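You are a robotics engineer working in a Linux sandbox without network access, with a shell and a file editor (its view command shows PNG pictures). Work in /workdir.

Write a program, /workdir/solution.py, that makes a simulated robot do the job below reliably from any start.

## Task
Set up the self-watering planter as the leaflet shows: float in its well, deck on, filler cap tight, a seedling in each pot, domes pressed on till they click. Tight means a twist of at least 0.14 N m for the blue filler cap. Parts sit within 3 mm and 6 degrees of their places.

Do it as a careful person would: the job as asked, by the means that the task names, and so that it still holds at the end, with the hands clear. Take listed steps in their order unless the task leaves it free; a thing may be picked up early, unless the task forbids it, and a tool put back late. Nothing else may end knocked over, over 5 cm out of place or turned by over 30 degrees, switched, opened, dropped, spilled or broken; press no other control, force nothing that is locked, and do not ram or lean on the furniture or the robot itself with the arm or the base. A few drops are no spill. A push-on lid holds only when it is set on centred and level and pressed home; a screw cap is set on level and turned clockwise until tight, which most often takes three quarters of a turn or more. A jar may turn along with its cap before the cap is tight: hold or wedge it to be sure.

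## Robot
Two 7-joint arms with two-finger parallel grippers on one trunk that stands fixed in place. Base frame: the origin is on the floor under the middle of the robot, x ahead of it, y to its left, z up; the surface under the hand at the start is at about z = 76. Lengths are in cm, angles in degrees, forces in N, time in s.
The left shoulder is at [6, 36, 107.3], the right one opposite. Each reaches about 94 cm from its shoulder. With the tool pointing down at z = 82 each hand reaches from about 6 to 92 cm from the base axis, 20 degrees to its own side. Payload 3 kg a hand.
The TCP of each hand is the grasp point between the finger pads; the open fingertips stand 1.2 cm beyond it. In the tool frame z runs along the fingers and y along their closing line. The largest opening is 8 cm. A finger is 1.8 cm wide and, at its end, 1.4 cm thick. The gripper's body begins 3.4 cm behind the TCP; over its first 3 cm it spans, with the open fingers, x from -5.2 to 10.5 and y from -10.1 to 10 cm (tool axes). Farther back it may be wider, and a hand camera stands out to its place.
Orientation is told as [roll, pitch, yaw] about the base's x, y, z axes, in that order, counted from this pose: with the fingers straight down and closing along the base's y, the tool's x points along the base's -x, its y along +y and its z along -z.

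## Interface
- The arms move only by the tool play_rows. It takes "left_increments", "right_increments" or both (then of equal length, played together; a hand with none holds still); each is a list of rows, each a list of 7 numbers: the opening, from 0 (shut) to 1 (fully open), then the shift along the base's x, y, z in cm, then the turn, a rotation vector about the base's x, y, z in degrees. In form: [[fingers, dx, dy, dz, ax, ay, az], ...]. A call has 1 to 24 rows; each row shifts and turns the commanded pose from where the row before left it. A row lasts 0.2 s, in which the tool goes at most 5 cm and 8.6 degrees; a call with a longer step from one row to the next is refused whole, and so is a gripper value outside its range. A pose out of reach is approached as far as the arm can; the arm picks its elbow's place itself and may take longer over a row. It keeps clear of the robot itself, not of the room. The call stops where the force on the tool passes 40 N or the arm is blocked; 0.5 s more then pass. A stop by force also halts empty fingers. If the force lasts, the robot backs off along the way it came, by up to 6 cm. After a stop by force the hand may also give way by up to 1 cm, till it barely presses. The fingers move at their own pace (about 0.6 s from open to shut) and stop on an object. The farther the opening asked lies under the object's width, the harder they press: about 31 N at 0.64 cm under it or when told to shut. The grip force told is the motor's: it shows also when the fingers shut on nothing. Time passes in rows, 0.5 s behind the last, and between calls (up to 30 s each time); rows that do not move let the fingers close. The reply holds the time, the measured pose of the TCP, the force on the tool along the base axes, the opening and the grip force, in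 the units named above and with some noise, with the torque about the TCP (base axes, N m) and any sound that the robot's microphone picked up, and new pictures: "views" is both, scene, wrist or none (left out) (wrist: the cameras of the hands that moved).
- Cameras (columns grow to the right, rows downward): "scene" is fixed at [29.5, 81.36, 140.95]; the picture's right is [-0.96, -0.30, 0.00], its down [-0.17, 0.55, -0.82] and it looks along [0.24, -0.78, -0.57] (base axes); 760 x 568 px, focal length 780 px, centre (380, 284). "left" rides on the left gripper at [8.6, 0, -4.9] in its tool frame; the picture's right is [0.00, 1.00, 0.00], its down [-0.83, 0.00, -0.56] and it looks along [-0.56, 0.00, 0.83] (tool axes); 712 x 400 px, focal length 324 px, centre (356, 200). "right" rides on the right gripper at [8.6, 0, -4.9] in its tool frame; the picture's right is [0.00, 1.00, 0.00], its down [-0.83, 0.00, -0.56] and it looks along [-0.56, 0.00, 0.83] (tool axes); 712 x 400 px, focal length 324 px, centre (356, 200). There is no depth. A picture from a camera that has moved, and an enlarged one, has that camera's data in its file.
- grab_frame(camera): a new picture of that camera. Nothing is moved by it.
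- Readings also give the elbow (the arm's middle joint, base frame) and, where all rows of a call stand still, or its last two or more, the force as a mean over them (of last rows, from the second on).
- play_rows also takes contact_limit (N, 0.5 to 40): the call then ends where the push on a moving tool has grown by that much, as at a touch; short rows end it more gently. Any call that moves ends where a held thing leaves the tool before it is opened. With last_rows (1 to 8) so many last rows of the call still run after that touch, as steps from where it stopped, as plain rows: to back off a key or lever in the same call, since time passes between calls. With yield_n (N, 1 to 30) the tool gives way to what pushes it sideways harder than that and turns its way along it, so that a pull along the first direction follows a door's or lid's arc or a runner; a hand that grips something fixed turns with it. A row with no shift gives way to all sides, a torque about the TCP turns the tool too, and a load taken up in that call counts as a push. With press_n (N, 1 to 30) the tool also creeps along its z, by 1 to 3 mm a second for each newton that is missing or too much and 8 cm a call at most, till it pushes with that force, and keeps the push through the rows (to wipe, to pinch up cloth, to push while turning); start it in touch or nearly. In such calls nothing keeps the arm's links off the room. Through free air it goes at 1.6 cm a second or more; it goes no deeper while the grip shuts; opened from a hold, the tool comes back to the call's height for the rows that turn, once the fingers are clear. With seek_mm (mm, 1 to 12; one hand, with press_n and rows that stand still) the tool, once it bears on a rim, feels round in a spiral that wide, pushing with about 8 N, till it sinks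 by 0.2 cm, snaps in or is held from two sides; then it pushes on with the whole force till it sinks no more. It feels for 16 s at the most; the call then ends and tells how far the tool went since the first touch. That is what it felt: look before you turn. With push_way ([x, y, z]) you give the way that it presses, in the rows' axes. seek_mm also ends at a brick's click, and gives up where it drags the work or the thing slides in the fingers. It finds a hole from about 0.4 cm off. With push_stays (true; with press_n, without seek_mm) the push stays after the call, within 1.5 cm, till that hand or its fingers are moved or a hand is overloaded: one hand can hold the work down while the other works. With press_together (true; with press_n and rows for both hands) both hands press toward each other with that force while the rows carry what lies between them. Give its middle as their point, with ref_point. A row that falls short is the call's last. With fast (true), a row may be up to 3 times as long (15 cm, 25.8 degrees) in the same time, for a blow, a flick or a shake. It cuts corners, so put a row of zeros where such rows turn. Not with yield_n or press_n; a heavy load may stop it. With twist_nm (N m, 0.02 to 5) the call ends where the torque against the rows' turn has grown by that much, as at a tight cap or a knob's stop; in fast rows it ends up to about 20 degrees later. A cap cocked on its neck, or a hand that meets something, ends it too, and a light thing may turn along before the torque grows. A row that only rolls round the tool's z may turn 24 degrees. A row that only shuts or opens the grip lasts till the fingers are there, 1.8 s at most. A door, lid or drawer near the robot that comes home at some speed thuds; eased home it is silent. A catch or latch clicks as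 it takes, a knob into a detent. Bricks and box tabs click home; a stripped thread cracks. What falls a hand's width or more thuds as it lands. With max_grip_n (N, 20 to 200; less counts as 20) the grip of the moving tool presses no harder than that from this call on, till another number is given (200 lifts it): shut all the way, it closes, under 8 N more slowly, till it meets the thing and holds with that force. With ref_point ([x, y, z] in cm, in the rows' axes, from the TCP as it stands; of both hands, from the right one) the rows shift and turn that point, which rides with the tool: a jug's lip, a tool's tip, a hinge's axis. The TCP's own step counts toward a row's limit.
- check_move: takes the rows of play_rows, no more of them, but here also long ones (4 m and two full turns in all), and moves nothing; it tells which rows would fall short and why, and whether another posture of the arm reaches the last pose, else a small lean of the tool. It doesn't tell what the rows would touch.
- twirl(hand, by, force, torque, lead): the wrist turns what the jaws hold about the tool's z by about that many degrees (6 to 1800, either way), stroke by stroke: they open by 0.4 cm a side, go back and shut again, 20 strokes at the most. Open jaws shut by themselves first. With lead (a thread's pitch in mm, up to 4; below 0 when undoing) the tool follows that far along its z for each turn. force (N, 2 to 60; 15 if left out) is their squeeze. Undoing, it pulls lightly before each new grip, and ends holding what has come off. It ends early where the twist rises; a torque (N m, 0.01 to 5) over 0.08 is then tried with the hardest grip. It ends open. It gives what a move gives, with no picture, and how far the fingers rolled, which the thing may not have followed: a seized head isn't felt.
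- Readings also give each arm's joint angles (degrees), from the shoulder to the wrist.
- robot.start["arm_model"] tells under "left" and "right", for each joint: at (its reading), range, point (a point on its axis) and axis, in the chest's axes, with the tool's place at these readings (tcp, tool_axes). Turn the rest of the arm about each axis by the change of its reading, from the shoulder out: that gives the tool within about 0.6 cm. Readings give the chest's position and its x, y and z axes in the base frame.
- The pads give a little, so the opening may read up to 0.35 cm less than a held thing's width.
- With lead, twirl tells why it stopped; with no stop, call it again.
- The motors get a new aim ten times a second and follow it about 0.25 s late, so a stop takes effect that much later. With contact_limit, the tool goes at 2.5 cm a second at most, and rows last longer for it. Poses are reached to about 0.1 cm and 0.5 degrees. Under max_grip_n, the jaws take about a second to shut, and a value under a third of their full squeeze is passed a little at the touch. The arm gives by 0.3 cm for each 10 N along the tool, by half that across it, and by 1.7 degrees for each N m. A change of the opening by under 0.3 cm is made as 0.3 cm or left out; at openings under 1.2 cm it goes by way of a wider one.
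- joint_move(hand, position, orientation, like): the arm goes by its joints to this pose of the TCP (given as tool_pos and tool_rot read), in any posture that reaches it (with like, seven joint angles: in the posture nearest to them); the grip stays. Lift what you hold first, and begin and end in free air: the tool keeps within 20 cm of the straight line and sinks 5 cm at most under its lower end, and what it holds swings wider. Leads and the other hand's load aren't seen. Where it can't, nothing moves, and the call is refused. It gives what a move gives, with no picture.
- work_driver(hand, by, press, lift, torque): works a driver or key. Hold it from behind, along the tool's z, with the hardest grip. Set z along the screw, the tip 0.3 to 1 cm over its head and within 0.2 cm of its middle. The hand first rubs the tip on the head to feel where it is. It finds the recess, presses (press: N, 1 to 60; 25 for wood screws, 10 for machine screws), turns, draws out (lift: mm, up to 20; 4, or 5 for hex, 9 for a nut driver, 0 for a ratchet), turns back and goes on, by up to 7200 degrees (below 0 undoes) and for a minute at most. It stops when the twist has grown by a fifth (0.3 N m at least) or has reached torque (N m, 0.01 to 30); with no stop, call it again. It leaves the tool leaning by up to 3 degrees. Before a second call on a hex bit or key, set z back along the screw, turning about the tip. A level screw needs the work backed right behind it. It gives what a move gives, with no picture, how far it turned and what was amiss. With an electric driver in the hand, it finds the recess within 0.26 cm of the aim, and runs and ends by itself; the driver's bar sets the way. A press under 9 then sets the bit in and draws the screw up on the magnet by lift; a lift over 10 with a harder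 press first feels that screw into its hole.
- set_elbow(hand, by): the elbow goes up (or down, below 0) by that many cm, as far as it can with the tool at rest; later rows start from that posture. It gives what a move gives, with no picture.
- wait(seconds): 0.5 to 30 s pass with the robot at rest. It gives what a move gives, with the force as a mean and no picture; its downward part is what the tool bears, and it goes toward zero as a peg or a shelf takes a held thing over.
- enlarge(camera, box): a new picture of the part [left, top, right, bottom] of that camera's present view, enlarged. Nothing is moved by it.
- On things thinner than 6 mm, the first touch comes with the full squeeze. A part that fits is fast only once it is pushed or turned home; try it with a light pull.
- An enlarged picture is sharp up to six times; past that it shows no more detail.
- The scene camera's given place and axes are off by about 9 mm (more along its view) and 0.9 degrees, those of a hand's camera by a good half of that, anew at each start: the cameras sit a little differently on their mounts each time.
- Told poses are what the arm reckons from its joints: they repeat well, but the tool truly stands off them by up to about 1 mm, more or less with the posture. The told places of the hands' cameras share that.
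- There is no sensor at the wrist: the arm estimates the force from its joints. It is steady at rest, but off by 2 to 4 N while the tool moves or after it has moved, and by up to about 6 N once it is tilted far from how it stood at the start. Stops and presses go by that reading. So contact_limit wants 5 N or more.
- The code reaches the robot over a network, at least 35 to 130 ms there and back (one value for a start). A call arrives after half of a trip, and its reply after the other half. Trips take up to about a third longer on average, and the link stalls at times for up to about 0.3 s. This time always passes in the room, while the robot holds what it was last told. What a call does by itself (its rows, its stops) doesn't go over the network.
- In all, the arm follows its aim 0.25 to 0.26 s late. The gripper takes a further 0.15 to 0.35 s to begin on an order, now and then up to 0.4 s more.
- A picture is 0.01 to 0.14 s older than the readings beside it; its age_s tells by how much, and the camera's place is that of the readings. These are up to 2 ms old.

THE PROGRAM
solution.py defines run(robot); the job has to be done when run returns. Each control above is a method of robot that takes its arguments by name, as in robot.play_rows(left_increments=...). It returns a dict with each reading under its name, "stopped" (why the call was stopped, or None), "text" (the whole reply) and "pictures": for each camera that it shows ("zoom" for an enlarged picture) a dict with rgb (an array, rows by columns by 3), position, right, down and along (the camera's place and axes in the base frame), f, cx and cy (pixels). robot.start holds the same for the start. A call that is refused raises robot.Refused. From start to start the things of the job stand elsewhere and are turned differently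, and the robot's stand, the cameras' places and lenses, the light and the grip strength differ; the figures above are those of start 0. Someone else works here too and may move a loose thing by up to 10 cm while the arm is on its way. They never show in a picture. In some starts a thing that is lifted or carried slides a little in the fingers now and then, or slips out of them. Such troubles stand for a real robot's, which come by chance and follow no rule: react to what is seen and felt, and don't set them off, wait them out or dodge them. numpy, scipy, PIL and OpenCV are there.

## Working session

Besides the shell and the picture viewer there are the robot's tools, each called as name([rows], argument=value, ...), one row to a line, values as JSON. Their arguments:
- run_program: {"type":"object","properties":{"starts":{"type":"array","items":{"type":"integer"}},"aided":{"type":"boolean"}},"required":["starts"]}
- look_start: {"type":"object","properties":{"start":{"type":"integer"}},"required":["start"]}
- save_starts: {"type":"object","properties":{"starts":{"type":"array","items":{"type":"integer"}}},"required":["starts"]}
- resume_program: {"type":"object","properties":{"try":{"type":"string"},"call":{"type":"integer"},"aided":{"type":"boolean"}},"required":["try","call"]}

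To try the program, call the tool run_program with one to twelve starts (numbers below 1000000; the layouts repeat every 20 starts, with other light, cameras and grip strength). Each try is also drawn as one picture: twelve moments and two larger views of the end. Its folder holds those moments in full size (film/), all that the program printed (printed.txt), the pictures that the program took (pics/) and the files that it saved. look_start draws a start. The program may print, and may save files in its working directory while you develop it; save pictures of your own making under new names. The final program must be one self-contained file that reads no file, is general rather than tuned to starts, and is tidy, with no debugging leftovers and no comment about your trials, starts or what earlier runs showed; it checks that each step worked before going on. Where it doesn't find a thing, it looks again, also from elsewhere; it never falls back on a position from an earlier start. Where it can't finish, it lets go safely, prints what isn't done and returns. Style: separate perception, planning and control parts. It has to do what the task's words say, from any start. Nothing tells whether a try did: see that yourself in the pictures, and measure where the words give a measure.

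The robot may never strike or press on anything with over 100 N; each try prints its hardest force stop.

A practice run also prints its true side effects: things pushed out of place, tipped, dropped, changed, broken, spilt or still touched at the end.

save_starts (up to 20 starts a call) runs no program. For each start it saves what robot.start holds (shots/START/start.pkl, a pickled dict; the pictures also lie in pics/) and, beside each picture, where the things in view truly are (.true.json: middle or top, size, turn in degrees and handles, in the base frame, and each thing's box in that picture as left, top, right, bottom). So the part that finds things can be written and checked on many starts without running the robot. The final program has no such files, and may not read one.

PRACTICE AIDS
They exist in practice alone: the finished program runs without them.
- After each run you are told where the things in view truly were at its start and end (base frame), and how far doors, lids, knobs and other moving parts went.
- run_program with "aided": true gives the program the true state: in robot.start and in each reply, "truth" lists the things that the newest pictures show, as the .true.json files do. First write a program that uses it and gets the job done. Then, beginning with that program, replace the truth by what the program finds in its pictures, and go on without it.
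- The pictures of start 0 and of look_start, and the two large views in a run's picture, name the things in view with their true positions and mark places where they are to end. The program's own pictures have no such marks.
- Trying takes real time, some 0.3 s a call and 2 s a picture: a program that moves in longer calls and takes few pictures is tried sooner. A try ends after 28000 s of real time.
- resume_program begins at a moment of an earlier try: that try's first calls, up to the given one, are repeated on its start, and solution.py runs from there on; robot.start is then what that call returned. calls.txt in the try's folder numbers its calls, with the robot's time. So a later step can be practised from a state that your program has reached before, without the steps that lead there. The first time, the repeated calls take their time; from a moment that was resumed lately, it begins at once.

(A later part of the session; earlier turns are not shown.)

View /workdir/v/a.png

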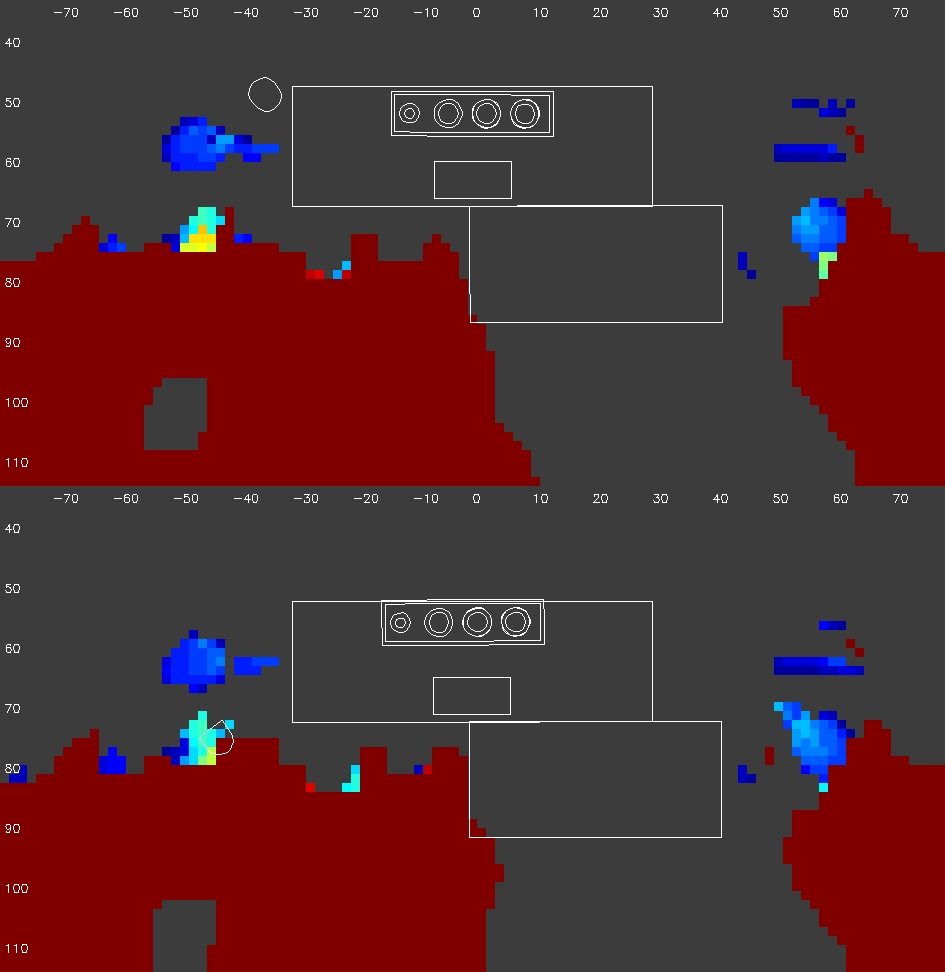

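```bash
cd /workdir && ls && ls src && wc -l src/* && cat build.sh && grep -n "def detour" -A60 src/44_planner.py
```

```text
build.sh
dev
mont.py
par.sh
pics
runs
sheet.py
shots
solution.py
src
start0
summ.py
summ.txt
v
00_geometry.py
10_parts.py
20_views.py
22_fit.py
24_search.py
26_clutter.py
30_world.py
40_kinematics.py
42_hand.py
44_planner.py
46_router.py
60_arm.py
62_mover.py
64_handler.py
70_job.py
   155 src/00_geometry.py
   336 src/10_parts.py
   244 src/20_views.py
    84 src/22_fit.py
   244 src/24_search.py
    63 src/26_clutter.py
   228 src/30_world.py
    99 src/40_kinematics.py
    81 src/42_hand.py
   278 src/44_planner.py
    72 src/46_router.py
   136 src/60_arm.py
   174 src/62_mover.py
   169 src/64_handler.py
   180 src/70_job.py
  2543 total
#!/bin/bash
cd /workdir && cat src/[0-9]*.py "$@" > solution.py
148:    def detour(self, things, direct):
149-        """A plan that leaves one of the round things better placed, if the direct plan is poor or there is none."""
150-        if direct and direct.pick_cost < self.RISKY:
151-            plan = direct.thing.pose.tilt > 45 and self.best_transfer(things, self.standing_rests)
152-            return plan if plan and plan.cost + self.DETOUR < direct.cost else None
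153-        risky = []
154-        for plan in filter(None, self.ways_out(things)):
155-            if plan.cost < self.RISKY:
156-                return plan
157-            risky.append(plan)
158-        return None if direct else cheapest(risky)
159-
160-    def ways_out(self, things):
161-        """The best plan of each kind, or None, for things that lie badly; the most helpful kinds come first."""
162-        upturned = [thing for thing in things if thing.pose.tilt > 120]
163-        neighbours = [other for other in self.world.loose(*COUNTS)
164-                      if other not in things and min(other.distance(thing.middle) for thing in things) < 6]
165-        for some, goals_of in ((things, self.standing_rests),
166-                               (things, self.lying_rests),
167-                               (upturned, lambda thing: self.rests(thing, TOPPLING[thing.shape])),
168-                               (upturned, lambda thing: self.rests(thing, round(thing.pose.tilt))),
169-                               (neighbours, self.standing_rests),
170-                               (neighbours, self.lying_rests)):
171-            yield self.best_transfer(some, goals_of)
172-            yield self.best_transfer(some, goals_of, spare=True)
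173-        yield cheapest(plan for thing in things for plan in self.shoves(thing))
174-
175-    def shoves(self, thing):
176-        """Plans to push the thing to where it has more room, or to roll it a little way there."""
177-        lying, ground = abs(thing.pose.tilt - 90) < 30, self.world.ground(thing)
178-        for way in range(0, 360, 90 if lying else 30):
179-            ahead = turn((bearing(thing.pose.axis) + way) * EZ)[:, 0]
180-            behind = thing.middle + (((thing.skin - thing.middle) @ ahead).min() - 2.2) * ahead
181-            behind[2] = max(ground.under(behind + circle(1.2, 0)[0]).max() + 0.3, thing.middle[2] - 0.7)
182-            if behind[2] < thing.middle[2] + 0.3:
183-                yield from self.strokes(thing, behind, np.outer((0, *range(3, 13)), ahead), rolls=False)
184-            if lying and way % 180:
185-                above = thing.middle + (thing.shape.radius + 0.1) * EZ - 0.4 * ahead
186-                yield from self.strokes(thing, above, np.outer((0, 3.4), ahead), rolls=True)
187-
188-    def strokes(self, thing, tip, shifts, rolls):
189-        """Plans that start the shut fingertips at tip and move them by one of the shifts, which lie in a row."""
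190-        gains = self.gains(thing, shifts / 2 if rolls else shifts)
191-        rotations = [turn(lean) @ tool_rotation(yaw)
192-                     for *lean, yaw in grid(span(30, 15), span(30, 15), (0,), range(0, 360, 15))]
193-        tools = [Pose(tip + abs(R[2, :2]) @ TIP.max(axis=0)[:2] * EZ, R).along(-1.2) for R in rotations]
194-        for arm in self.arms if gains.max() > 0.1 else ():
195-            costs = self.stances(arm, tools, 0, [thing] * rolls)
196-            for i in np.argsort(costs)[:min(np.isfinite(costs).sum(), 16)]:
197-                along = np.maximum.accumulate(self.judge(arm, list(map(tools[i].shifted, shifts)), 0, [thing]))
198-                along = np.where((gains > 0.1) & (along < self.RISKY / 2), along - 8 * gains, np.inf)
199-                cost = costs[i] + along.min() + self.approaches(arm, [tools[i]], 0)[0]
200-                yield Shove(cost, arm, thing, tools[i], shifts[along.argmin()], rolls)
201-
202-    def gains(self, thing, shifts):
203-        """How much room for a hand the thing gains by each of a row of shifts, as far as its way is free."""
204-        swept = thing.skin + 0.3 * EZ + shifts[:, None]
205-        gaps = np.minimum(self.room(swept, thing), self.world.one(BOARD).distance(swept) + 0.5).min(axis=1)
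206-        room = self.room(thing.middle + circle(7, 2, gap=2)[0] + shifts[:, None], thing).clip(max=8).mean(axis=1)
207-        free = np.logical_and.accumulate(gaps > min(gaps[0], 0.1) - 0.1)
208-        return np.where(free, room - room[0] - 0.02 * norm(shifts), -np.inf)
```

```bash
cd /workdir && cat src/44_planner.py src/46_router.py
```

```text
# ======================================================================================================
# Planning: grasps and places
# ======================================================================================================

APPROACH = 9.0  # the straight way in to a grasp
BY_FEEL = 0.2  # the last of the way down, which need not be clear


class Transfer:
    """A plan: that arm takes that thing with the tool at grip (one of grips, in the thing's frame) to goal."""

    def __init__(self, pick_cost, put_cost, arm, thing, grips, grip, goal):
        self.pick_cost, self.cost = pick_cost, pick_cost + put_cost
        self.arm, self.thing, self.grips, self.grip, self.goal = arm, thing, grips, grip, goal


class Shove:
    """A plan: that arm's shut fingers go from the pose tool by that shift.

    They push the thing ahead of them, or else they bear on it, and it rolls half as far.
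    """

    def __init__(self, cost, arm, thing, tool, shift, rolls):
        self.cost, self.arm, self.thing, self.tool, self.shift, self.rolls = cost, arm, thing, tool, shift, rolls


def cheapest(plans):
    return min((plan for plan in plans if np.isfinite(plan.cost)), key=lambda plan: plan.cost, default=None)


class Planner:
    """Judges tool poses against what is known of the table. Costs are infinite for what can't be done."""

    DETOUR = 3.0  # the cost of standing a part up first
    RISKY = 40.0  # plans that cost more are a last resort

    def __init__(self, world, arms):
        self.world, self.arms = world, arms
        self.shunned = []

    def other(self, arm):
        return self.arms[arm is self.arms[0]]

    @contextmanager
    def shunning(self, arm, pose):
        """If trouble comes up meanwhile, later plans keep that arm away from that tool pose."""
        try:
            yield
        except Trouble:
            self.shunned.append((arm, pose))
            raise

    def crowding(self, points, wanted, things):
        """The cost of sets of points (n, m, 3) coming nearer than wanted to the table or to those things."""
        def cost(gap):
            return np.where(gap < 0.3 * wanted, 1e3, (2 - gap / wanted).clip(0) ** 2)

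        total = cost(points[..., 2].min(axis=1) - TABLE_Z)
        low, high = points.min(axis=1) - 2 * wanted, points.max(axis=1) + 2 * wanted
        for thing in things:
            skin = thing.skin
            near = np.all((low < skin.max(axis=0)) & (high > skin.min(axis=0)), axis=1)
            if near.any():
                total[near] += cost(thing.distance(points[near]).min(axis=1))
        return total

    def judge(self, arm, poses, opening, ignore=(), under_way=False, caution=1.0):
        """The cost of the arm's being at each of the poses. Under way its load counts too; caution widens the gaps."""
        p, R = np.array([pose.p for pose in poses]), np.array([pose.R for pose in poses])
        costs = np.full(len(poses), np.inf)
        index = np.flatnonzero((R[:, 2, 2] < -0.4) & (abs(R[:, 2, 1]) < (0.9 if under_way else 0.6)))
        if not len(index):
            return costs
        q, room = arm.kinematics.solve(p[index], R[index])
        index, q, room = index[room > 3], q[room > 3], room[room > 3]
        if not len(index):
            return costs
        p, R = p[index], R[index]
        things = [thing for thing in self.world.things if thing not in ignore and thing is not arm.load]
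        groups = [(points, min(wanted * caution, 1.5)) for points, wanted in hand_points(opening)]
        if under_way and arm.load:
            groups.append((arm.hold.to_world(arm.load.shape.skin), 1.0))
        cost = (20 - room).clip(0) / 8
        for points, wanted in groups:
            points = np.float32(points @ R.transpose(0, 2, 1) + p[:, None])
            cost += self.crowding(points, wanted, things) + self.intrusion(self.world.clutter.distance(points))
        balls = arm.kinematics.balls(q)
        gaps = np.min([balls[..., 2] - TABLE_Z, *(thing.distance(balls) for thing in things)], axis=0) - BALL_RADII
        cost += np.where(gaps.min(axis=1) < 1.0, 1e3, 2 * (4 - gaps.min(axis=1)).clip(0))
        cost += self.intrusion(self.world.clutter.distance(balls) - BALL_RADII - 1)
        apart = norm(arm.kinematics.bulk(q)[:, :, None] - self.other(arm).bulk_at_home)
        cost += np.interp((apart - BULK_RADII - BULK_RADII[:, None]).min(axis=(1, 2)), (1, 1.5, 8), (1e3, 12, 0))
        costs[index] = np.where(cost < 1e3, cost, np.inf)
        return costs

    @staticmethod
    def intrusion(gaps):
        """The cost of coming near the clutter. It stays finite, as the clutter's outline is only a bound."""
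        nearest = np.interp(gaps.min(axis=1), (-6, -1.5, 0, 1.5, 3, 4.5), (30, 14, 8, 3, 0.7, 0))
        return nearest + 4 * (1.5 - gaps).clip(0, 4).mean(axis=1)

    @staticmethod
    def awkwardness(arm, poses):
        """A slight cost for leaning the tool, turning it far, and reaching across to the other side."""
        c = arm.kinematics.coordinates(np.array([pose.p for pose in poses]), np.array([pose.R for pose in poses]))
        return (norm(c[:, 3:6]) / 22) ** 2 + (c[:, 6] / 110) ** 2 + 0.06 * (8 - SIDE[arm.hand] * c[:, 1]).clip(0)

    def stances(self, arm, poses, opening, ignore=()):
        costs = self.judge(arm, poses, opening, ignore) + self.awkwardness(arm, poses)
        for i, (who, bad) in itertools.product(np.flatnonzero(np.isfinite(costs)), self.shunned):
            if who is arm and norm(poses[i].p - bad.p) < 2:
                costs[i] += 0.75 * max(40 - poses[i].off(bad)[1], 0)
        return costs

    def approaches(self, arm, poses, opening):
        """The cost of the worst pose on the straight way in to each of the poses."""
        backs = np.linspace(0, APPROACH, 4)[1:]
        costs = self.judge(arm, [pose.along(-back) for back in backs for pose in poses], opening)
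        return costs.reshape(len(backs), -1).max(axis=0)

    def transfers(self, arm, thing, goals, grips):
        """The best ways for that arm to bring the thing to one of the goals."""
        starts = spins(thing.pose, thing.shape)
        tools = [start @ grip for grip in grips.poses for start in starts]
        picks = self.stances(arm, tools, grips.opening)
        close = np.flatnonzero(np.isfinite(picks))
        if len(close):
            picks[close] = (picks[close] + self.approaches(arm, [tools[i] for i in close], grips.opening)) * 0.6
        picks = picks.reshape(len(grips.poses), -1) + np.array(grips.costs)[:, None]
        usable = np.flatnonzero(np.isfinite(picks.min(axis=1)))
        if not len(usable) or not goals:
            return []
        step = 15 if len(goals) == 1 else 30
        ends = [end for goal in goals for end in spins(goal, thing.shape, 180 if goal.tilt > 8 else step)]
        puts = self.stances(arm, [end @ grips.poses[i] for i in usable for end in ends], grips.release, [thing])
        plans = []
        for i, put in zip(usable, puts.reshape(len(usable), -1) + [3 * (end.tilt > 8) for end in ends]):
            for j in np.argsort(picks[i])[:3]:
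                grip = thing.pose.inverse() @ starts[j] @ grips.poses[i]
                plans.append(Transfer(picks[i, j], put.min(), arm, thing, grips, grip, ends[put.argmin()]))
        return plans

    def best_transfer(self, things, goals_of, spare=False):
        return cheapest(plan for thing in things for goals in [goals_of(thing)] for arm in self.arms
                        for grips in (SPARE_GRIPS[thing.shape] if spare else [GRIPS[thing.shape]])
                        for plan in self.transfers(arm, thing, goals, grips))

    def detour(self, things, direct):
        """A plan that leaves one of the round things better placed, if the direct plan is poor or there is none."""
        if direct and direct.pick_cost < self.RISKY:
            plan = direct.thing.pose.tilt > 45 and self.best_transfer(things, self.standing_rests)
            return plan if plan and plan.cost + self.DETOUR < direct.cost else None
        risky = []
        for plan in filter(None, self.ways_out(things)):
            if plan.cost < self.RISKY:
                return plan
            risky.append(plan)
        return None if direct else cheapest(risky)

    def ways_out(self, things):
        """The best plan of each kind, or None, for things that lie badly; the most helpful kinds come first."""
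        upturned = [thing for thing in things if thing.pose.tilt > 120]
        neighbours = [other for other in self.world.loose(*COUNTS)
                      if other not in things and min(other.distance(thing.middle) for thing in things) < 6]
        for some, goals_of in ((things, self.standing_rests),
                               (things, self.lying_rests),
                               (upturned, lambda thing: self.rests(thing, TOPPLING[thing.shape])),
                               (upturned, lambda thing: self.rests(thing, round(thing.pose.tilt))),
                               (neighbours, self.standing_rests),
                               (neighbours, self.lying_rests)):
            yield self.best_transfer(some, goals_of)
            yield self.best_transfer(some, goals_of, spare=True)
        yield cheapest(plan for thing in things for plan in self.shoves(thing))

    def shoves(self, thing):
        """Plans to push the thing to where it has more room, or to roll it a little way there."""
        lying, ground = abs(thing.pose.tilt - 90) < 30, self.world.ground(thing)
        for way in range(0, 360, 90 if lying else 30):
            ahead = turn((bearing(thing.pose.axis) + way) * EZ)[:, 0]
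            behind = thing.middle + (((thing.skin - thing.middle) @ ahead).min() - 2.2) * ahead
            behind[2] = max(ground.under(behind + circle(1.2, 0)[0]).max() + 0.3, thing.middle[2] - 0.7)
            if behind[2] < thing.middle[2] + 0.3:
                yield from self.strokes(thing, behind, np.outer((0, *range(3, 13)), ahead), rolls=False)
            if lying and way % 180:
                above = thing.middle + (thing.shape.radius + 0.1) * EZ - 0.4 * ahead
                yield from self.strokes(thing, above, np.outer((0, 3.4), ahead), rolls=True)

    def strokes(self, thing, tip, shifts, rolls):
        """Plans that start the shut fingertips at tip and move them by one of the shifts, which lie in a row."""
        gains = self.gains(thing, shifts / 2 if rolls else shifts)
        rotations = [turn(lean) @ tool_rotation(yaw)
                     for *lean, yaw in grid(span(30, 15), span(30, 15), (0,), range(0, 360, 15))]
        tools = [Pose(tip + abs(R[2, :2]) @ TIP.max(axis=0)[:2] * EZ, R).along(-1.2) for R in rotations]
        for arm in self.arms if gains.max() > 0.1 else ():
            costs = self.stances(arm, tools, 0, [thing] * rolls)
            for i in np.argsort(costs)[:min(np.isfinite(costs).sum(), 16)]:
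                along = np.maximum.accumulate(self.judge(arm, list(map(tools[i].shifted, shifts)), 0, [thing]))
                along = np.where((gains > 0.1) & (along < self.RISKY / 2), along - 8 * gains, np.inf)
                cost = costs[i] + along.min() + self.approaches(arm, [tools[i]], 0)[0]
                yield Shove(cost, arm, thing, tools[i], shifts[along.argmin()], rolls)

    def gains(self, thing, shifts):
        """How much room for a hand the thing gains by each of a row of shifts, as far as its way is free."""
        swept = thing.skin + 0.3 * EZ + shifts[:, None]
        gaps = np.minimum(self.room(swept, thing), self.world.one(BOARD).distance(swept) + 0.5).min(axis=1)
        room = self.room(thing.middle + circle(7, 2, gap=2)[0] + shifts[:, None], thing).clip(max=8).mean(axis=1)
        free = np.logical_and.accumulate(gaps > min(gaps[0], 0.1) - 0.1)
        return np.where(free, room - room[0] - 0.02 * norm(shifts), -np.inf)

    def room(self, points, thing):
        """How far the points are from all but that thing and the board."""
        return np.min([other.distance(points) for other in (self.world.clutter, *self.world.others(thing))], axis=0)

    def endings(self, arm, goals):
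        """The poses, out of the goals, in which the arm can set down what it holds; the best come first."""
        if not goals:
            return []
        ends = [end for goal in goals for end in spins(goal, arm.load.shape)]
        tools = [end @ arm.hold.inverse() for end in ends]
        costs = self.stances(arm, [tool.shifted(BY_FEEL * EZ) for tool in tools], arm.grips.release)
        costs += [tool.off(arm.pose)[1] / 300 + 3 * (end.tilt > 8) for tool, end in zip(tools, ends)]
        return [ends[i] for i in np.argsort(costs) if np.isfinite(costs[i])]

    def free_spots(self, thing, count):
        """Places on the bare table or board, with room around them, not far from the thing."""
        world, ground = self.world, self.world.ground()
        xy = grid(span(24, 2), span(36, 2)) + world.one(BOARD).middle[:2] - [12, 0]
        around = np.c_[xy, ground.under(xy)][:, None] + np.vstack([circle(r, 0, gap=2)[0] for r in (2, 4.5)])
        level = np.all(abs(ground.under(around) - around[..., 2]) < 0.2, axis=1)
        bare = np.all(world.clutter.is_open(around) | (world.one(BOARD).distance(around) < 0.2), axis=1)
        room, away = self.room(np.c_[xy, ground.under(xy) + 2.5], thing), norm(xy - thing.middle[:2])
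        merit = room.clip(max=9) - 0.06 * away - 0.15 * abs(xy[:, 0] - 54)
        merit[~(level & bare & (room > 4) & (away > 3))] = -np.inf
        spots = []
        while len(spots) < count and np.isfinite(merit.max()):
            spots.append(xy[merit.argmax()])
            merit[norm(xy - spots[-1]) < 9] = -np.inf
        return np.reshape(spots, (-1, 2))

    def rests(self, thing, tilt, ways=range(0, 360, 45)):
        """Poses in which to leave the thing on a free spot, with its top tilted by that much in one of those ways."""
        ground, spots = self.world.ground(), self.free_spots(thing, 3)
        rotations = [tilted(tilt, way) for way in (ways if tilt % 180 else (0,))]
        return [Pose(p, R) for R in rotations if len(spots) for p in ground.rest(thing.shape, R, spots)]

    def standing_rests(self, thing):
        return self.rests(thing, 0) + self.rests(thing, RIGHTING[thing.shape])

    def lying_rests(self, thing):
        return self.rests(thing, LYING[thing.shape], (130, 180, 230))

    def firm_places(self, trough):
        """Poses near the trough's own in which it stands level and wholly on the board; the nearest come first."""
        board, others, found = self.world.one(BOARD), self.world.others(trough), []
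        base, outside = rectangle(13.0, 3.0, 0, 3.0)[0], rectangle(13.5, 3.7, 2.5, 1.0)[0]
        places = grid(span(12, 1), span(12, 1), (0,)) + trough.pose.at_height(board.pose.p[2] + BOARD.THICKNESS).p
        for yaw in span(90, 5):
            R = turn((trough.pose.yaw + yaw) * EZ)
            fits = np.all(board.distance(places[:, None] + base @ R.T - 0.5 * EZ) < 0, axis=1)
            points = places[fits, None] + outside @ R.T
            room = np.min([other.distance(points).min(axis=1, initial=9) for other in others], axis=0)
            found += [(norm(p - trough.pose.p) + abs(yaw) / 8 + 3 * max(2.5 - gap, 0), Pose(p, R))
                      for p, gap in zip(places[fits], room) if gap > 0.8]
        return [pose for _, pose in sorted(found, key=lambda entry: entry[0])]

    def viewpoints(self, arm, point, distance, used=()):
        """Tool poses from which the hand's camera sees that point, unlike the used ones; the best come first."""
        poses = [arm.aimed(point, yaw, lean, distance) for yaw in span(120, 20) for lean in (-22, -10, 2, 14)]
        costs = self.judge(arm, poses, arm.opening, under_way=True, caution=5) + self.awkwardness(arm, poses)
        around, things = point + grid((-1.5, 1.5), (-1.5, 1.5), (1.0,)), self.world.others(arm.load)
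        things = [thing for thing in things if thing.distance(point) > 1]
        for i in np.flatnonzero(np.isfinite(costs)):
            eye = (poses[i] @ arm.eye).p
            costs[i] += 6 * np.any([np.zeros(4), *(thing.hides(around, eye) for thing in things)], axis=0).mean()
            costs[i] += sum(max(35 - angle_between(eye - point, view.eye.p - point), 0) / 5 for view in used)
        return [poses[i] for i in np.argsort(costs) if np.isfinite(costs[i])]


# ======================================================================================================
# Planning: ways through the air
# ======================================================================================================

class Route:
    """Waypoints (way), the poses on each leg between them, and what being at each of those costs."""

    NARROW, BLOCKED = 10.0, 100.0

    def __init__(self, way, legs, costs):
        self.way, self.clear, self.costs = way, np.isfinite(costs).all(), costs.clip(max=self.BLOCKED)
        self.stations = [(number, pose) for number, leg in enumerate(legs) for pose in leg]
        self.cost = self.costs.max() + 0.05 * self.costs.sum() + 0.04 * len(costs) + 0.1 * len(way)
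        self.narrow = self.costs.max() > self.NARROW


class Router:
    """Finds ways from where an arm is to a goal: plain ones first, and where they are tight, bent ones."""

    EASY, TIGHT, BENDS = 0.5, 3.0, 80
    SPREAD = np.array([4, 4, 4, 8, 8, 0, 15])  # of a bend, in the kinematics' coordinates

    def __init__(self, planner, arm, goal):
        self.kinematics, self.start, self.goal = arm.kinematics, arm.pose, goal
        self.judge = partial(planner.judge, arm, opening=max(arm.order, arm.opening), under_way=True, caution=4)
        self.cramped_ends = [end for end in (self.start, goal) if np.isinf(self.judge([end])[0])]
        self.random = np.random.default_rng(0)

    def plain_ways(self):
        start, goal = self.start, self.goal
        top, halfway = max(start.p[2], goal.p[2]), self.kinematics.halfway(start, goal)
        yield [goal]
        for up in (0, 3, 6, 10, 15):
            yield [start.at_height(top + up), goal.at_height(top + up), goal]
        for up in (3, 8):
            for via in ([], [pose.aligned(-EZ).at_height(top + up) for pose in (start, goal)]):
                yield [start.shifted(up * EZ), *via, goal.shifted(up * EZ), goal]
        for back, up, via in itertools.product((10, 20), (3, 10), (halfway, halfway.aligned(-EZ))):
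            via = Pose([max(halfway.p[0] - back, 42), halfway.p[1], top + up], via.R)
            yield [start.at_height(top + up), via, goal.at_height(top + up), goal]

    def weighed(self, way):
        """Next to an end that is cramped itself, a lack of room is dear but no bar."""
        legs = [self.kinematics.between(a, b, 2.0, 10) for a, b in zip([self.start] + way, way)]
        poses = sum(legs, [])
        costs = self.judge(poses)
        for end in self.cramped_ends:
            costs[np.all(np.less([pose.off(end) for pose in poses], (4, 12)), axis=1) & np.isinf(costs)] = 20
        return Route(way, legs, costs)

    def bent(self, route):
        """The way with a new waypoint beside one of its dearer poses, perhaps instead of the waypoints next to it."""
        number, pose = route.stations[np.argmax(route.costs * self.random.random(len(route.costs)))]
        bend = self.SPREAD * self.random.normal(size=7) * self.random.uniform(0.3, 1.5)
        via = Pose(*self.kinematics.poses(self.kinematics.coordinates(pose.p, pose.R) + bend))
        before, after = self.random.integers(2, size=2)
        return route.way[:max(number - before, 0)] + [via] + route.way[number + after:-1] + [self.goal]

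    def routes(self):
        """The clear routes that were found; the best come first."""
        routes = []
        for way in self.plain_ways():
            routes.append(self.weighed(way))
            if routes[-1].costs.max() < self.EASY:
                break
        best = cheapest(routes)
        for _ in range(self.BENDS):
            if best.costs.max() > self.TIGHT:
                best = cheapest([best, self.weighed(self.bent(best))])
        return [route for route in sorted({best, *routes}, key=lambda route: route.cost) if route.clear]
```

```bash
cd /workdir && cat src/64_handler.py src/70_job.py
```

```text
# ======================================================================================================
# Control: taking a part up and setting it down
# ======================================================================================================

class Handler:
    """Grasps and places under the eye of the hand's camera, and by feel over the last centimetres."""

    HOVER = 5.0
    SLACK = {FLOAT: 0.3, DECK: 0.19, CAP: 0.42, POT: 0.6, PLUG: 0.6, DOME: 0.3}  # a part this near its seat is in
    OVERSIZE = {DECK: 0.8}  # flat fingers don't reach the waist of a web between round holes

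    def __init__(self, world, mover):
        self.world, self.mover, self.planner = world, mover, mover.planner

    @staticmethod
    def close_look(arm, thing, margin=1.0):
        return arm.look(thing.pose.to_world(grid(*zip(thing.shape.low - margin, thing.shape.high + margin))))

    def reach_for(self, arm, thing, grip, opening, alone=True):
        """Brings the open fingers around the thing, looking on the way."""
        planned, views = thing.pose @ grip, []
        arm.order = opening
        with self.planner.shunning(arm, planned):
            self.mover.travel(arm, [planned.along(-APPROACH)], alone)
        self.world.check_neighbours(arm.look(), thing)
        for back, then in ((APPROACH, 3.5), (3.5, 0.0)):
            views.append(self.close_look(arm, thing))
            before = thing.pose
            with self.planner.shunning(arm, planned):
                self.world.refit(thing, views[-1:])
            if len(views) > 1 and thing.pose.off(before)[0] < 0.6:
                self.world.refit(thing, views)
            tool = thing.pose @ grip
            if np.any(np.greater(tool.off(planned), (0.6, 6))):
                if tool.off(planned)[0] > 2 or np.isinf(self.planner.judge(arm, [tool], opening)[0]):
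                    raise Trouble(f"the {thing.name} lies otherwise than planned for")
            with self.planner.shunning(arm, tool):
                arm.follow([tool.along(-back)], 2.0)
                if arm.feel((tool.along(-then - 0.6), 0.5), (tool.along(-then), 0.2), limit=8)["stopped"]:
                    raise Lost(thing, f"the hand touched something on its way to the {thing.name}")
        arm.settle(tool)

    def take(self, plan):
        arm, thing, grips = plan.arm, plan.thing, plan.grips
        self.reach_for(arm, thing, plan.grip, grips.opening)
        with self.planner.shunning(arm, arm.pose):
            arm.open_to(0)
            if not -0.5 < arm.opening - grips.width < self.OVERSIZE.get(thing.shape, 0.35):
                arm.open_to(grips.opening)
                raise Lost(thing, f"the fingers did not shut on the {thing.name} as they should")
        if thing.shape is DECK and not self.world.of(STAND):
            self.world.things.append(Thing(STAND, thing.pose))
        arm.load, arm.grips, arm.hold, arm.attempts = thing, grips, arm.pose.inverse() @ thing.pose, 0
        arm.follow([arm.pose.shifted(3.5 * EZ)], 1.2)

    def hover(self, arm, seat, goals):
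        """Brings the load over its seat and measures both; returns the tool pose in which it will sit."""
        load, world = arm.load, self.world
        for _ in range(4):
            lift = (seat.entry + self.HOVER) * seat.up
            ends = self.planner.endings(arm, goals or [seat.pose])
            if not ends:
                raise Trouble(f"the {load.name} can't be set down the way it is held")
            end = ends[self.mover.travel(arm, [(end @ arm.hold.inverse()).shifted(lift) for end in ends])]
            offset = seat.base.pose.inverse() @ end
            close = arm.look(np.vstack([load.skin, end.to_world(load.shape.skin * [1.3, 1.3, 1])]))
            held = Search(load.shape, [close], None).held(load.pose, arm.pose)
            if held.match > 0.35:
                load.move_to(held.pose)
                arm.hold = arm.pose.inverse() @ load.pose
            if seat.base in world.fitted:
                world.refit_planter([arm.look()])
                world.refit_base(seat.base, close)
            tool = seat.base.pose @ offset @ arm.hold.inverse()
            if np.all(np.less(tool.shifted(lift).off(arm.pose), (0.5, 3))):
                return tool
        raise Trouble(f"the {load.name} does not come to rest over its place")

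    def lower(self, arm, seat, tool):
        """Lets the load down, in small circles where it meets a rim; returns how far it stays above its seat."""
        def above(height, aside=0.0):
            return tool.shifted(max(height, 0.02) * seat.up + aside)

        def left():
            return (arm.pose.p - tool.p) @ seat.up

        arm.settle(above(seat.entry + 0.5))
        arm.feel((above(seat.entry - 0.4), 0.1), (above(0), 0.18))
        if seat.base in self.world.fitted:
            rim, down = left(), (-seat.up).tolist()
            if rim > min(self.SLACK[seat.shape], 0.3):
                shares = np.linspace(0, 1, 17)
                circles = [above(rim - 0.28 * share, 0.15 * turn(720 * share * EZ)[0]) for share in shares]
                arm.follow([above(rim + 0.3)])
                arm.feel(*((pose, 0.15) for pose in (*circles, above(0))), limit=10)
            if left() > self.SLACK[seat.shape] and seat.shape in (FLOAT, CAP):
                arm.press(8, seek_mm=3, push_way=down)
            elif seat.shape is CAP:
                arm.press(8, push_way=down)  # sets it level, should the rim have turned it in the fingers
        return left()

    def let_go(self, arm):
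        arm.load = None
        arm.open_to(arm.grips.release)
        arm.follow([arm.pose.along(-2), arm.pose.along(-7)], 2.0)

    def put(self, arm, seat, goals=None):
        """Sets the load into its seat, lets go and backs off."""
        for _ in range(2 if seat.shape.round else 4):
            arm.attempts += 1
            tool = self.hover(arm, seat, goals)
            if self.lower(arm, seat, tool) < (0.6 if goals else self.SLACK[seat.shape]):
                return self.let_go(arm)
            arm.follow([tool.shifted((seat.entry + self.HOVER) * seat.up)], 1.5)
        raise Trouble(f"the {seat.shape.name} does not go into its place")

    def check(self, arm, seat, thing):
        views = [arm.look()]
        if thing.shape is not DECK:
            self.world.refit_planter(views)
        if not self.world.seen_in(seat, thing, views):
            raise Lost(thing, f"the {thing.name} does not sit as it should")

    def touch(self, arm, spot, ignore, yaws, leans):
        """Brings the shut fingertips down on that spot till they touch it."""
        tools = [spot @ Pose(R=tool_rotation(yaw, lean)).along(-1.2) for yaw in yaws for lean in leans]
        costs = self.planner.stances(arm, tools, 0, ignore) + [tool.off(arm.pose)[1] / 60 for tool in tools]
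        tools = [tools[i] for i in np.argsort(costs)]
        arm.order = 0
        tool = tools[self.mover.travel(arm, [tool.shifted(3 * spot.axis) for tool in tools])]
        arm.settle(tool.shifted(0.8 * spot.axis))
        if not arm.feel((tool.shifted(-0.7 * spot.axis), 0.12))["stopped"]:
            raise Lost(ignore[0], f"the {ignore[0].name} was not felt where it was seen")

    def set_down(self, arm):
        """Gets rid of the load on a free spot, or else right under the hand."""
        thing = arm.load
        rests = self.planner.standing_rests(thing) + self.planner.lying_rests(thing) if thing.shape.round else []
        if arm.attempts < 5 and self.planner.endings(arm, rests):
            return self.put_aside(arm, rests)
        arm.feel((arm.pose.shifted((TABLE_Z - thing.skin[:, 2].min()) * EZ), 0.2))
        self.let_go(arm)
        raise Lost(thing, f"the {thing.name} had to be set down where it was")

    def put_aside(self, arm, goals):
        """Sets the load down in one of those poses on the table or the board, and sees how it stays."""
        thing = arm.load
        self.put(arm, Seat(thing.shape, Thing(BOARD, Pose()), Pose(), entry=0.2), goals)
        if thing.shape.round and thing.pose.tilt < 120:
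            R = tilted(LYING[thing.shape], bearing(thing.pose.axis)) if thing.pose.tilt > 45 else np.eye(3)
            spot = thing.middle if thing.pose.tilt > 45 else thing.pose.p
            thing.move_to(Pose(self.world.ground().rest(thing.shape, R, spot[None, :2])[0], R))
        self.world.refit(thing, [self.close_look(arm, thing, 2.0)])

    def shove(self, plan):
        """Pushes or rolls a thing out of a tight place; where it then lies has to be seen anew."""
        arm, thing, tool = plan.arm, plan.thing, plan.tool
        arm.order = 0
        with self.planner.shunning(arm, tool):
            self.mover.travel(arm, [tool.along(-APPROACH)])
            touched = arm.feel((tool.along(-0.6), 0.4), (tool.shifted(-0.9 * plan.rolls * EZ), 0.12))["stopped"]
            if plan.rolls and touched:
                arm.play(arm.path([arm.pose.shifted(plan.shift)], 0.15, 3.0), press_n=7, push_way=[0, 0, -1])
            elif not (plan.rolls or touched):
                arm.feel((tool.shifted(plan.shift), 0.4), limit=8)
                thing.pose = thing.pose.shifted(arm.pose.p - tool.p)
            arm.follow([arm.pose.shifted(EZ), arm.pose.along(-APPROACH)], 1.0)


# ======================================================================================================
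# The job
# ======================================================================================================

class Job:
    """The leaflet's steps in their order, each checked, and tried anew where it went wrong."""

    TRIES = 10
    TORQUE, PITCH_MM, LEAST_TURN = 0.25, 3, 150

    def __init__(self, robot):
        arms = [Arm(robot, hand) for hand in HANDS]
        self.world = World()
        self.planner = Planner(self.world, arms)
        self.mover = Mover(arms, self.planner)
        self.scout = Scout(self.world, self.mover)
        self.handler = Handler(self.world, self.mover)
        self.snaps_before, self.cap_turned = {}, 0.0

    def steps(self):
        yield "find the parts", self.scout.survey
        yield "tell the parts from other things", lambda: self.world.clutter.conclude(self.world.things)
        yield "stand the trough firmly", self.steady_trough
        yield "put the float in its well", partial(self.fit, FLOAT)
        yield "put the deck on", partial(self.fit, DECK)
        yield "screw the filler cap tight", self.screw_cap
        for shape, number in itertools.product((POT, PLUG), range(3)):
            yield f"put {shape.name} {number + 1} in", partial(self.fit, shape, number)
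        for number in range(3):
            yield f"press dome {number + 1} on", partial(self.click_dome, number)
        yield "look it all over", self.look_over

    def run(self):
        steps = list(self.steps())
        while steps and self.attempt(*steps[0]):
            steps.pop(0)
        for arm in self.mover.arms:
            self.attempt(f"clear the {arm.hand} hand", partial(self.clear, arm), looking=False)
        print("Not done: " + "; ".join(name for name, _ in steps) + "." if steps else "The planter is set up.")

    def attempt(self, name, action, looking=True):
        """Tries a step till it works; before a new try the hands back off, and what was lost is looked for."""
        for tries in range(self.TRIES):
            try:
                if tries:
                    self.mover.back_off()
                if looking and self.world.things:
                    self.scout.find_missing()
                action()
                return True
            except (Trouble, ArithmeticError, LookupError, ValueError) as trouble:
                print(f"To {name}: {trouble}.")
                if isinstance(trouble, Lost):
                    self.scout.forget(trouble.thing)
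        return False

    def clear(self, arm):
        if arm.load:
            self.handler.set_down(arm)
        self.mover.park(arm)

    def take_for(self, seat):
        """Takes up a part for that seat; one that lies badly for it is first brought to a free spot."""
        for arm in self.mover.arms:
            if arm.load:
                if arm.load.shape is seat.shape and arm.attempts < 2 and self.planner.endings(arm, [seat.pose]):
                    return arm
                self.handler.set_down(arm)
        for _ in range(10):
            things = self.world.loose(seat.shape)
            things = [thing for thing in things if self.world.is_on_planter(thing)] or things
            direct, detour = self.planner.best_transfer(things, lambda thing: [seat.pose]), None
            if seat.shape.round:
                detour = self.planner.detour(things, direct)
            elif not direct or things[0].pose.tilt > 3:
                direct = self.planner.best_transfer(things, lambda thing: [seat.pose], spare=True)
            if isinstance(detour, Shove):
                self.handler.shove(detour)
                self.scout.forget(detour.thing)
                self.scout.find_missing()
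            elif detour:
                self.handler.take(detour)
                self.handler.put_aside(detour.arm, [detour.goal])
            elif direct:
                self.handler.take(direct)
                return direct.arm
            else:
                break
        raise Lost(things[0], f"no {seat.shape.name} can be grasped")

    def fit(self, shape, number=0):
        """Brings a part into its seat, unless one sits there already, and returns it."""
        world, seat = self.world, self.world.seats(shape)[number]
        if seat.base not in world.fitted:
            self.fit(seat.base.shape)
        for thing in world.of(shape):
            if seat.holds(thing) and not self.mover.holds(thing):
                world.admit(thing, seat, seat.depth(thing))
                return thing
        arm = self.take_for(seat)
        thing = arm.load
        self.handler.put(arm, seat)
        self.handler.check(arm, seat, thing)
        return thing

    def steady_trough(self):
        """Sets the trough wholly onto the board where it would rock under a push."""
        trough = self.world.one(TROUGH)
        if self.mover.holds(trough) or not self.world.stands_firm(trough):
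            goals = self.planner.firm_places(trough)[:60:10]
            plans = (self.planner.best_transfer([trough], lambda _: [goal]) for goal in goals)
            plan = None if self.mover.holds(trough) else next(filter(None, plans), None)
            if plan:
                self.handler.take(plan)
            if self.mover.holds(trough):
                self.handler.put_aside(self.mover.holds(trough), [plan.goal] if plan else goals)
        self.world.level = trough.pose.p[2]

    def screw_cap(self):
        """Sets the cap on and turns it till it is tight, while the other hand holds the planter down."""
        cap, seat = self.fit(CAP), self.world.seats(CAP)[0]
        arm = self.mover.arm_for(cap.middle - seat.base.middle)
        helper = self.planner.other(arm)
        spot = seat.base.pose @ Pose([0.7 - DECK.HALF[0], 0, DECK.THICKNESS])
        self.handler.touch(helper, spot, [seat.base, self.world.one(TROUGH)], span(30, 15), (0, 10, 20))
        helper.press(10, push_way=[0, 0, -1], push_stays=True)
        grips = [Pose([0, 0, 1.35], tool_rotation(yaw)) for yaw in range(0, 360, 15)]
        costs = self.planner.stances(arm, [cap.pose @ grip for grip in grips], GRIPS[CAP].opening)
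        self.handler.reach_for(arm, cap, grips[np.argmin(costs)], GRIPS[CAP].opening, alone=False)
        for _ in range(5):
            rolled, tight = arm.twirl(360, self.TORQUE, self.PITCH_MM)
            self.cap_turned += rolled
            if tight or rolled < 350:
                break
        jammed = tight and self.cap_turned < self.LEAST_TURN
        if jammed:
            self.cap_turned = 0
            arm.twirl(-self.LEAST_TURN, 2 * self.TORQUE, -self.PITCH_MM)
        arm.open_to(GRIPS[CAP].opening)
        arm.follow([arm.pose.along(-7)], 2.0)
        helper.follow([helper.pose.along(-7)], 2.0)
        self.handler.check(arm, seat, cap)
        if jammed or not tight:
            raise Trouble("the cap did not go down tight")

    def click_dome(self, number):
        """Sets a dome on, and presses on its knob, harder and harder, till it clicks."""
        def clicked():
            return self.mover.snaps > self.snaps_before[number]

        seat = self.world.seats(DOME)[number]
        if number not in self.snaps_before or not any(map(seat.holds, self.world.of(DOME))):
            self.snaps_before[number] = self.mover.snaps
        dome = self.fit(DOME, number)
        if not clicked():
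            arm = self.mover.nearest(dome.middle)
            self.handler.touch(arm, dome.pose.along(DOME.height), [dome], range(0, 360, 15), (0,))
            for force in (10, 15, 20, 25, 30):
                if not clicked():
                    arm.press(force)
            arm.follow([arm.pose.along(-4)], 2.0)
            if not clicked():
                self.world.fitted.remove(dome)
                self.take_for(seat)
                raise Trouble("no click was heard, so the dome is set on anew")

    def look_over(self):
        """Sees that the domes are all still on; one that is not is put on anew."""
        world = self.world
        for number in range(3):
            self.click_dome(number)
        views = self.scout.views_of(world.one(DECK).middle, 2, 24)
        world.refit_planter(views)
        for dome in world.of(DOME):
            if world.search(dome, views).near(dome.pose, 1).certainty < LIKELY:
                raise Lost(dome, "a dome is no longer on its pot")


def run(robot):
    Job(robot).run()
```

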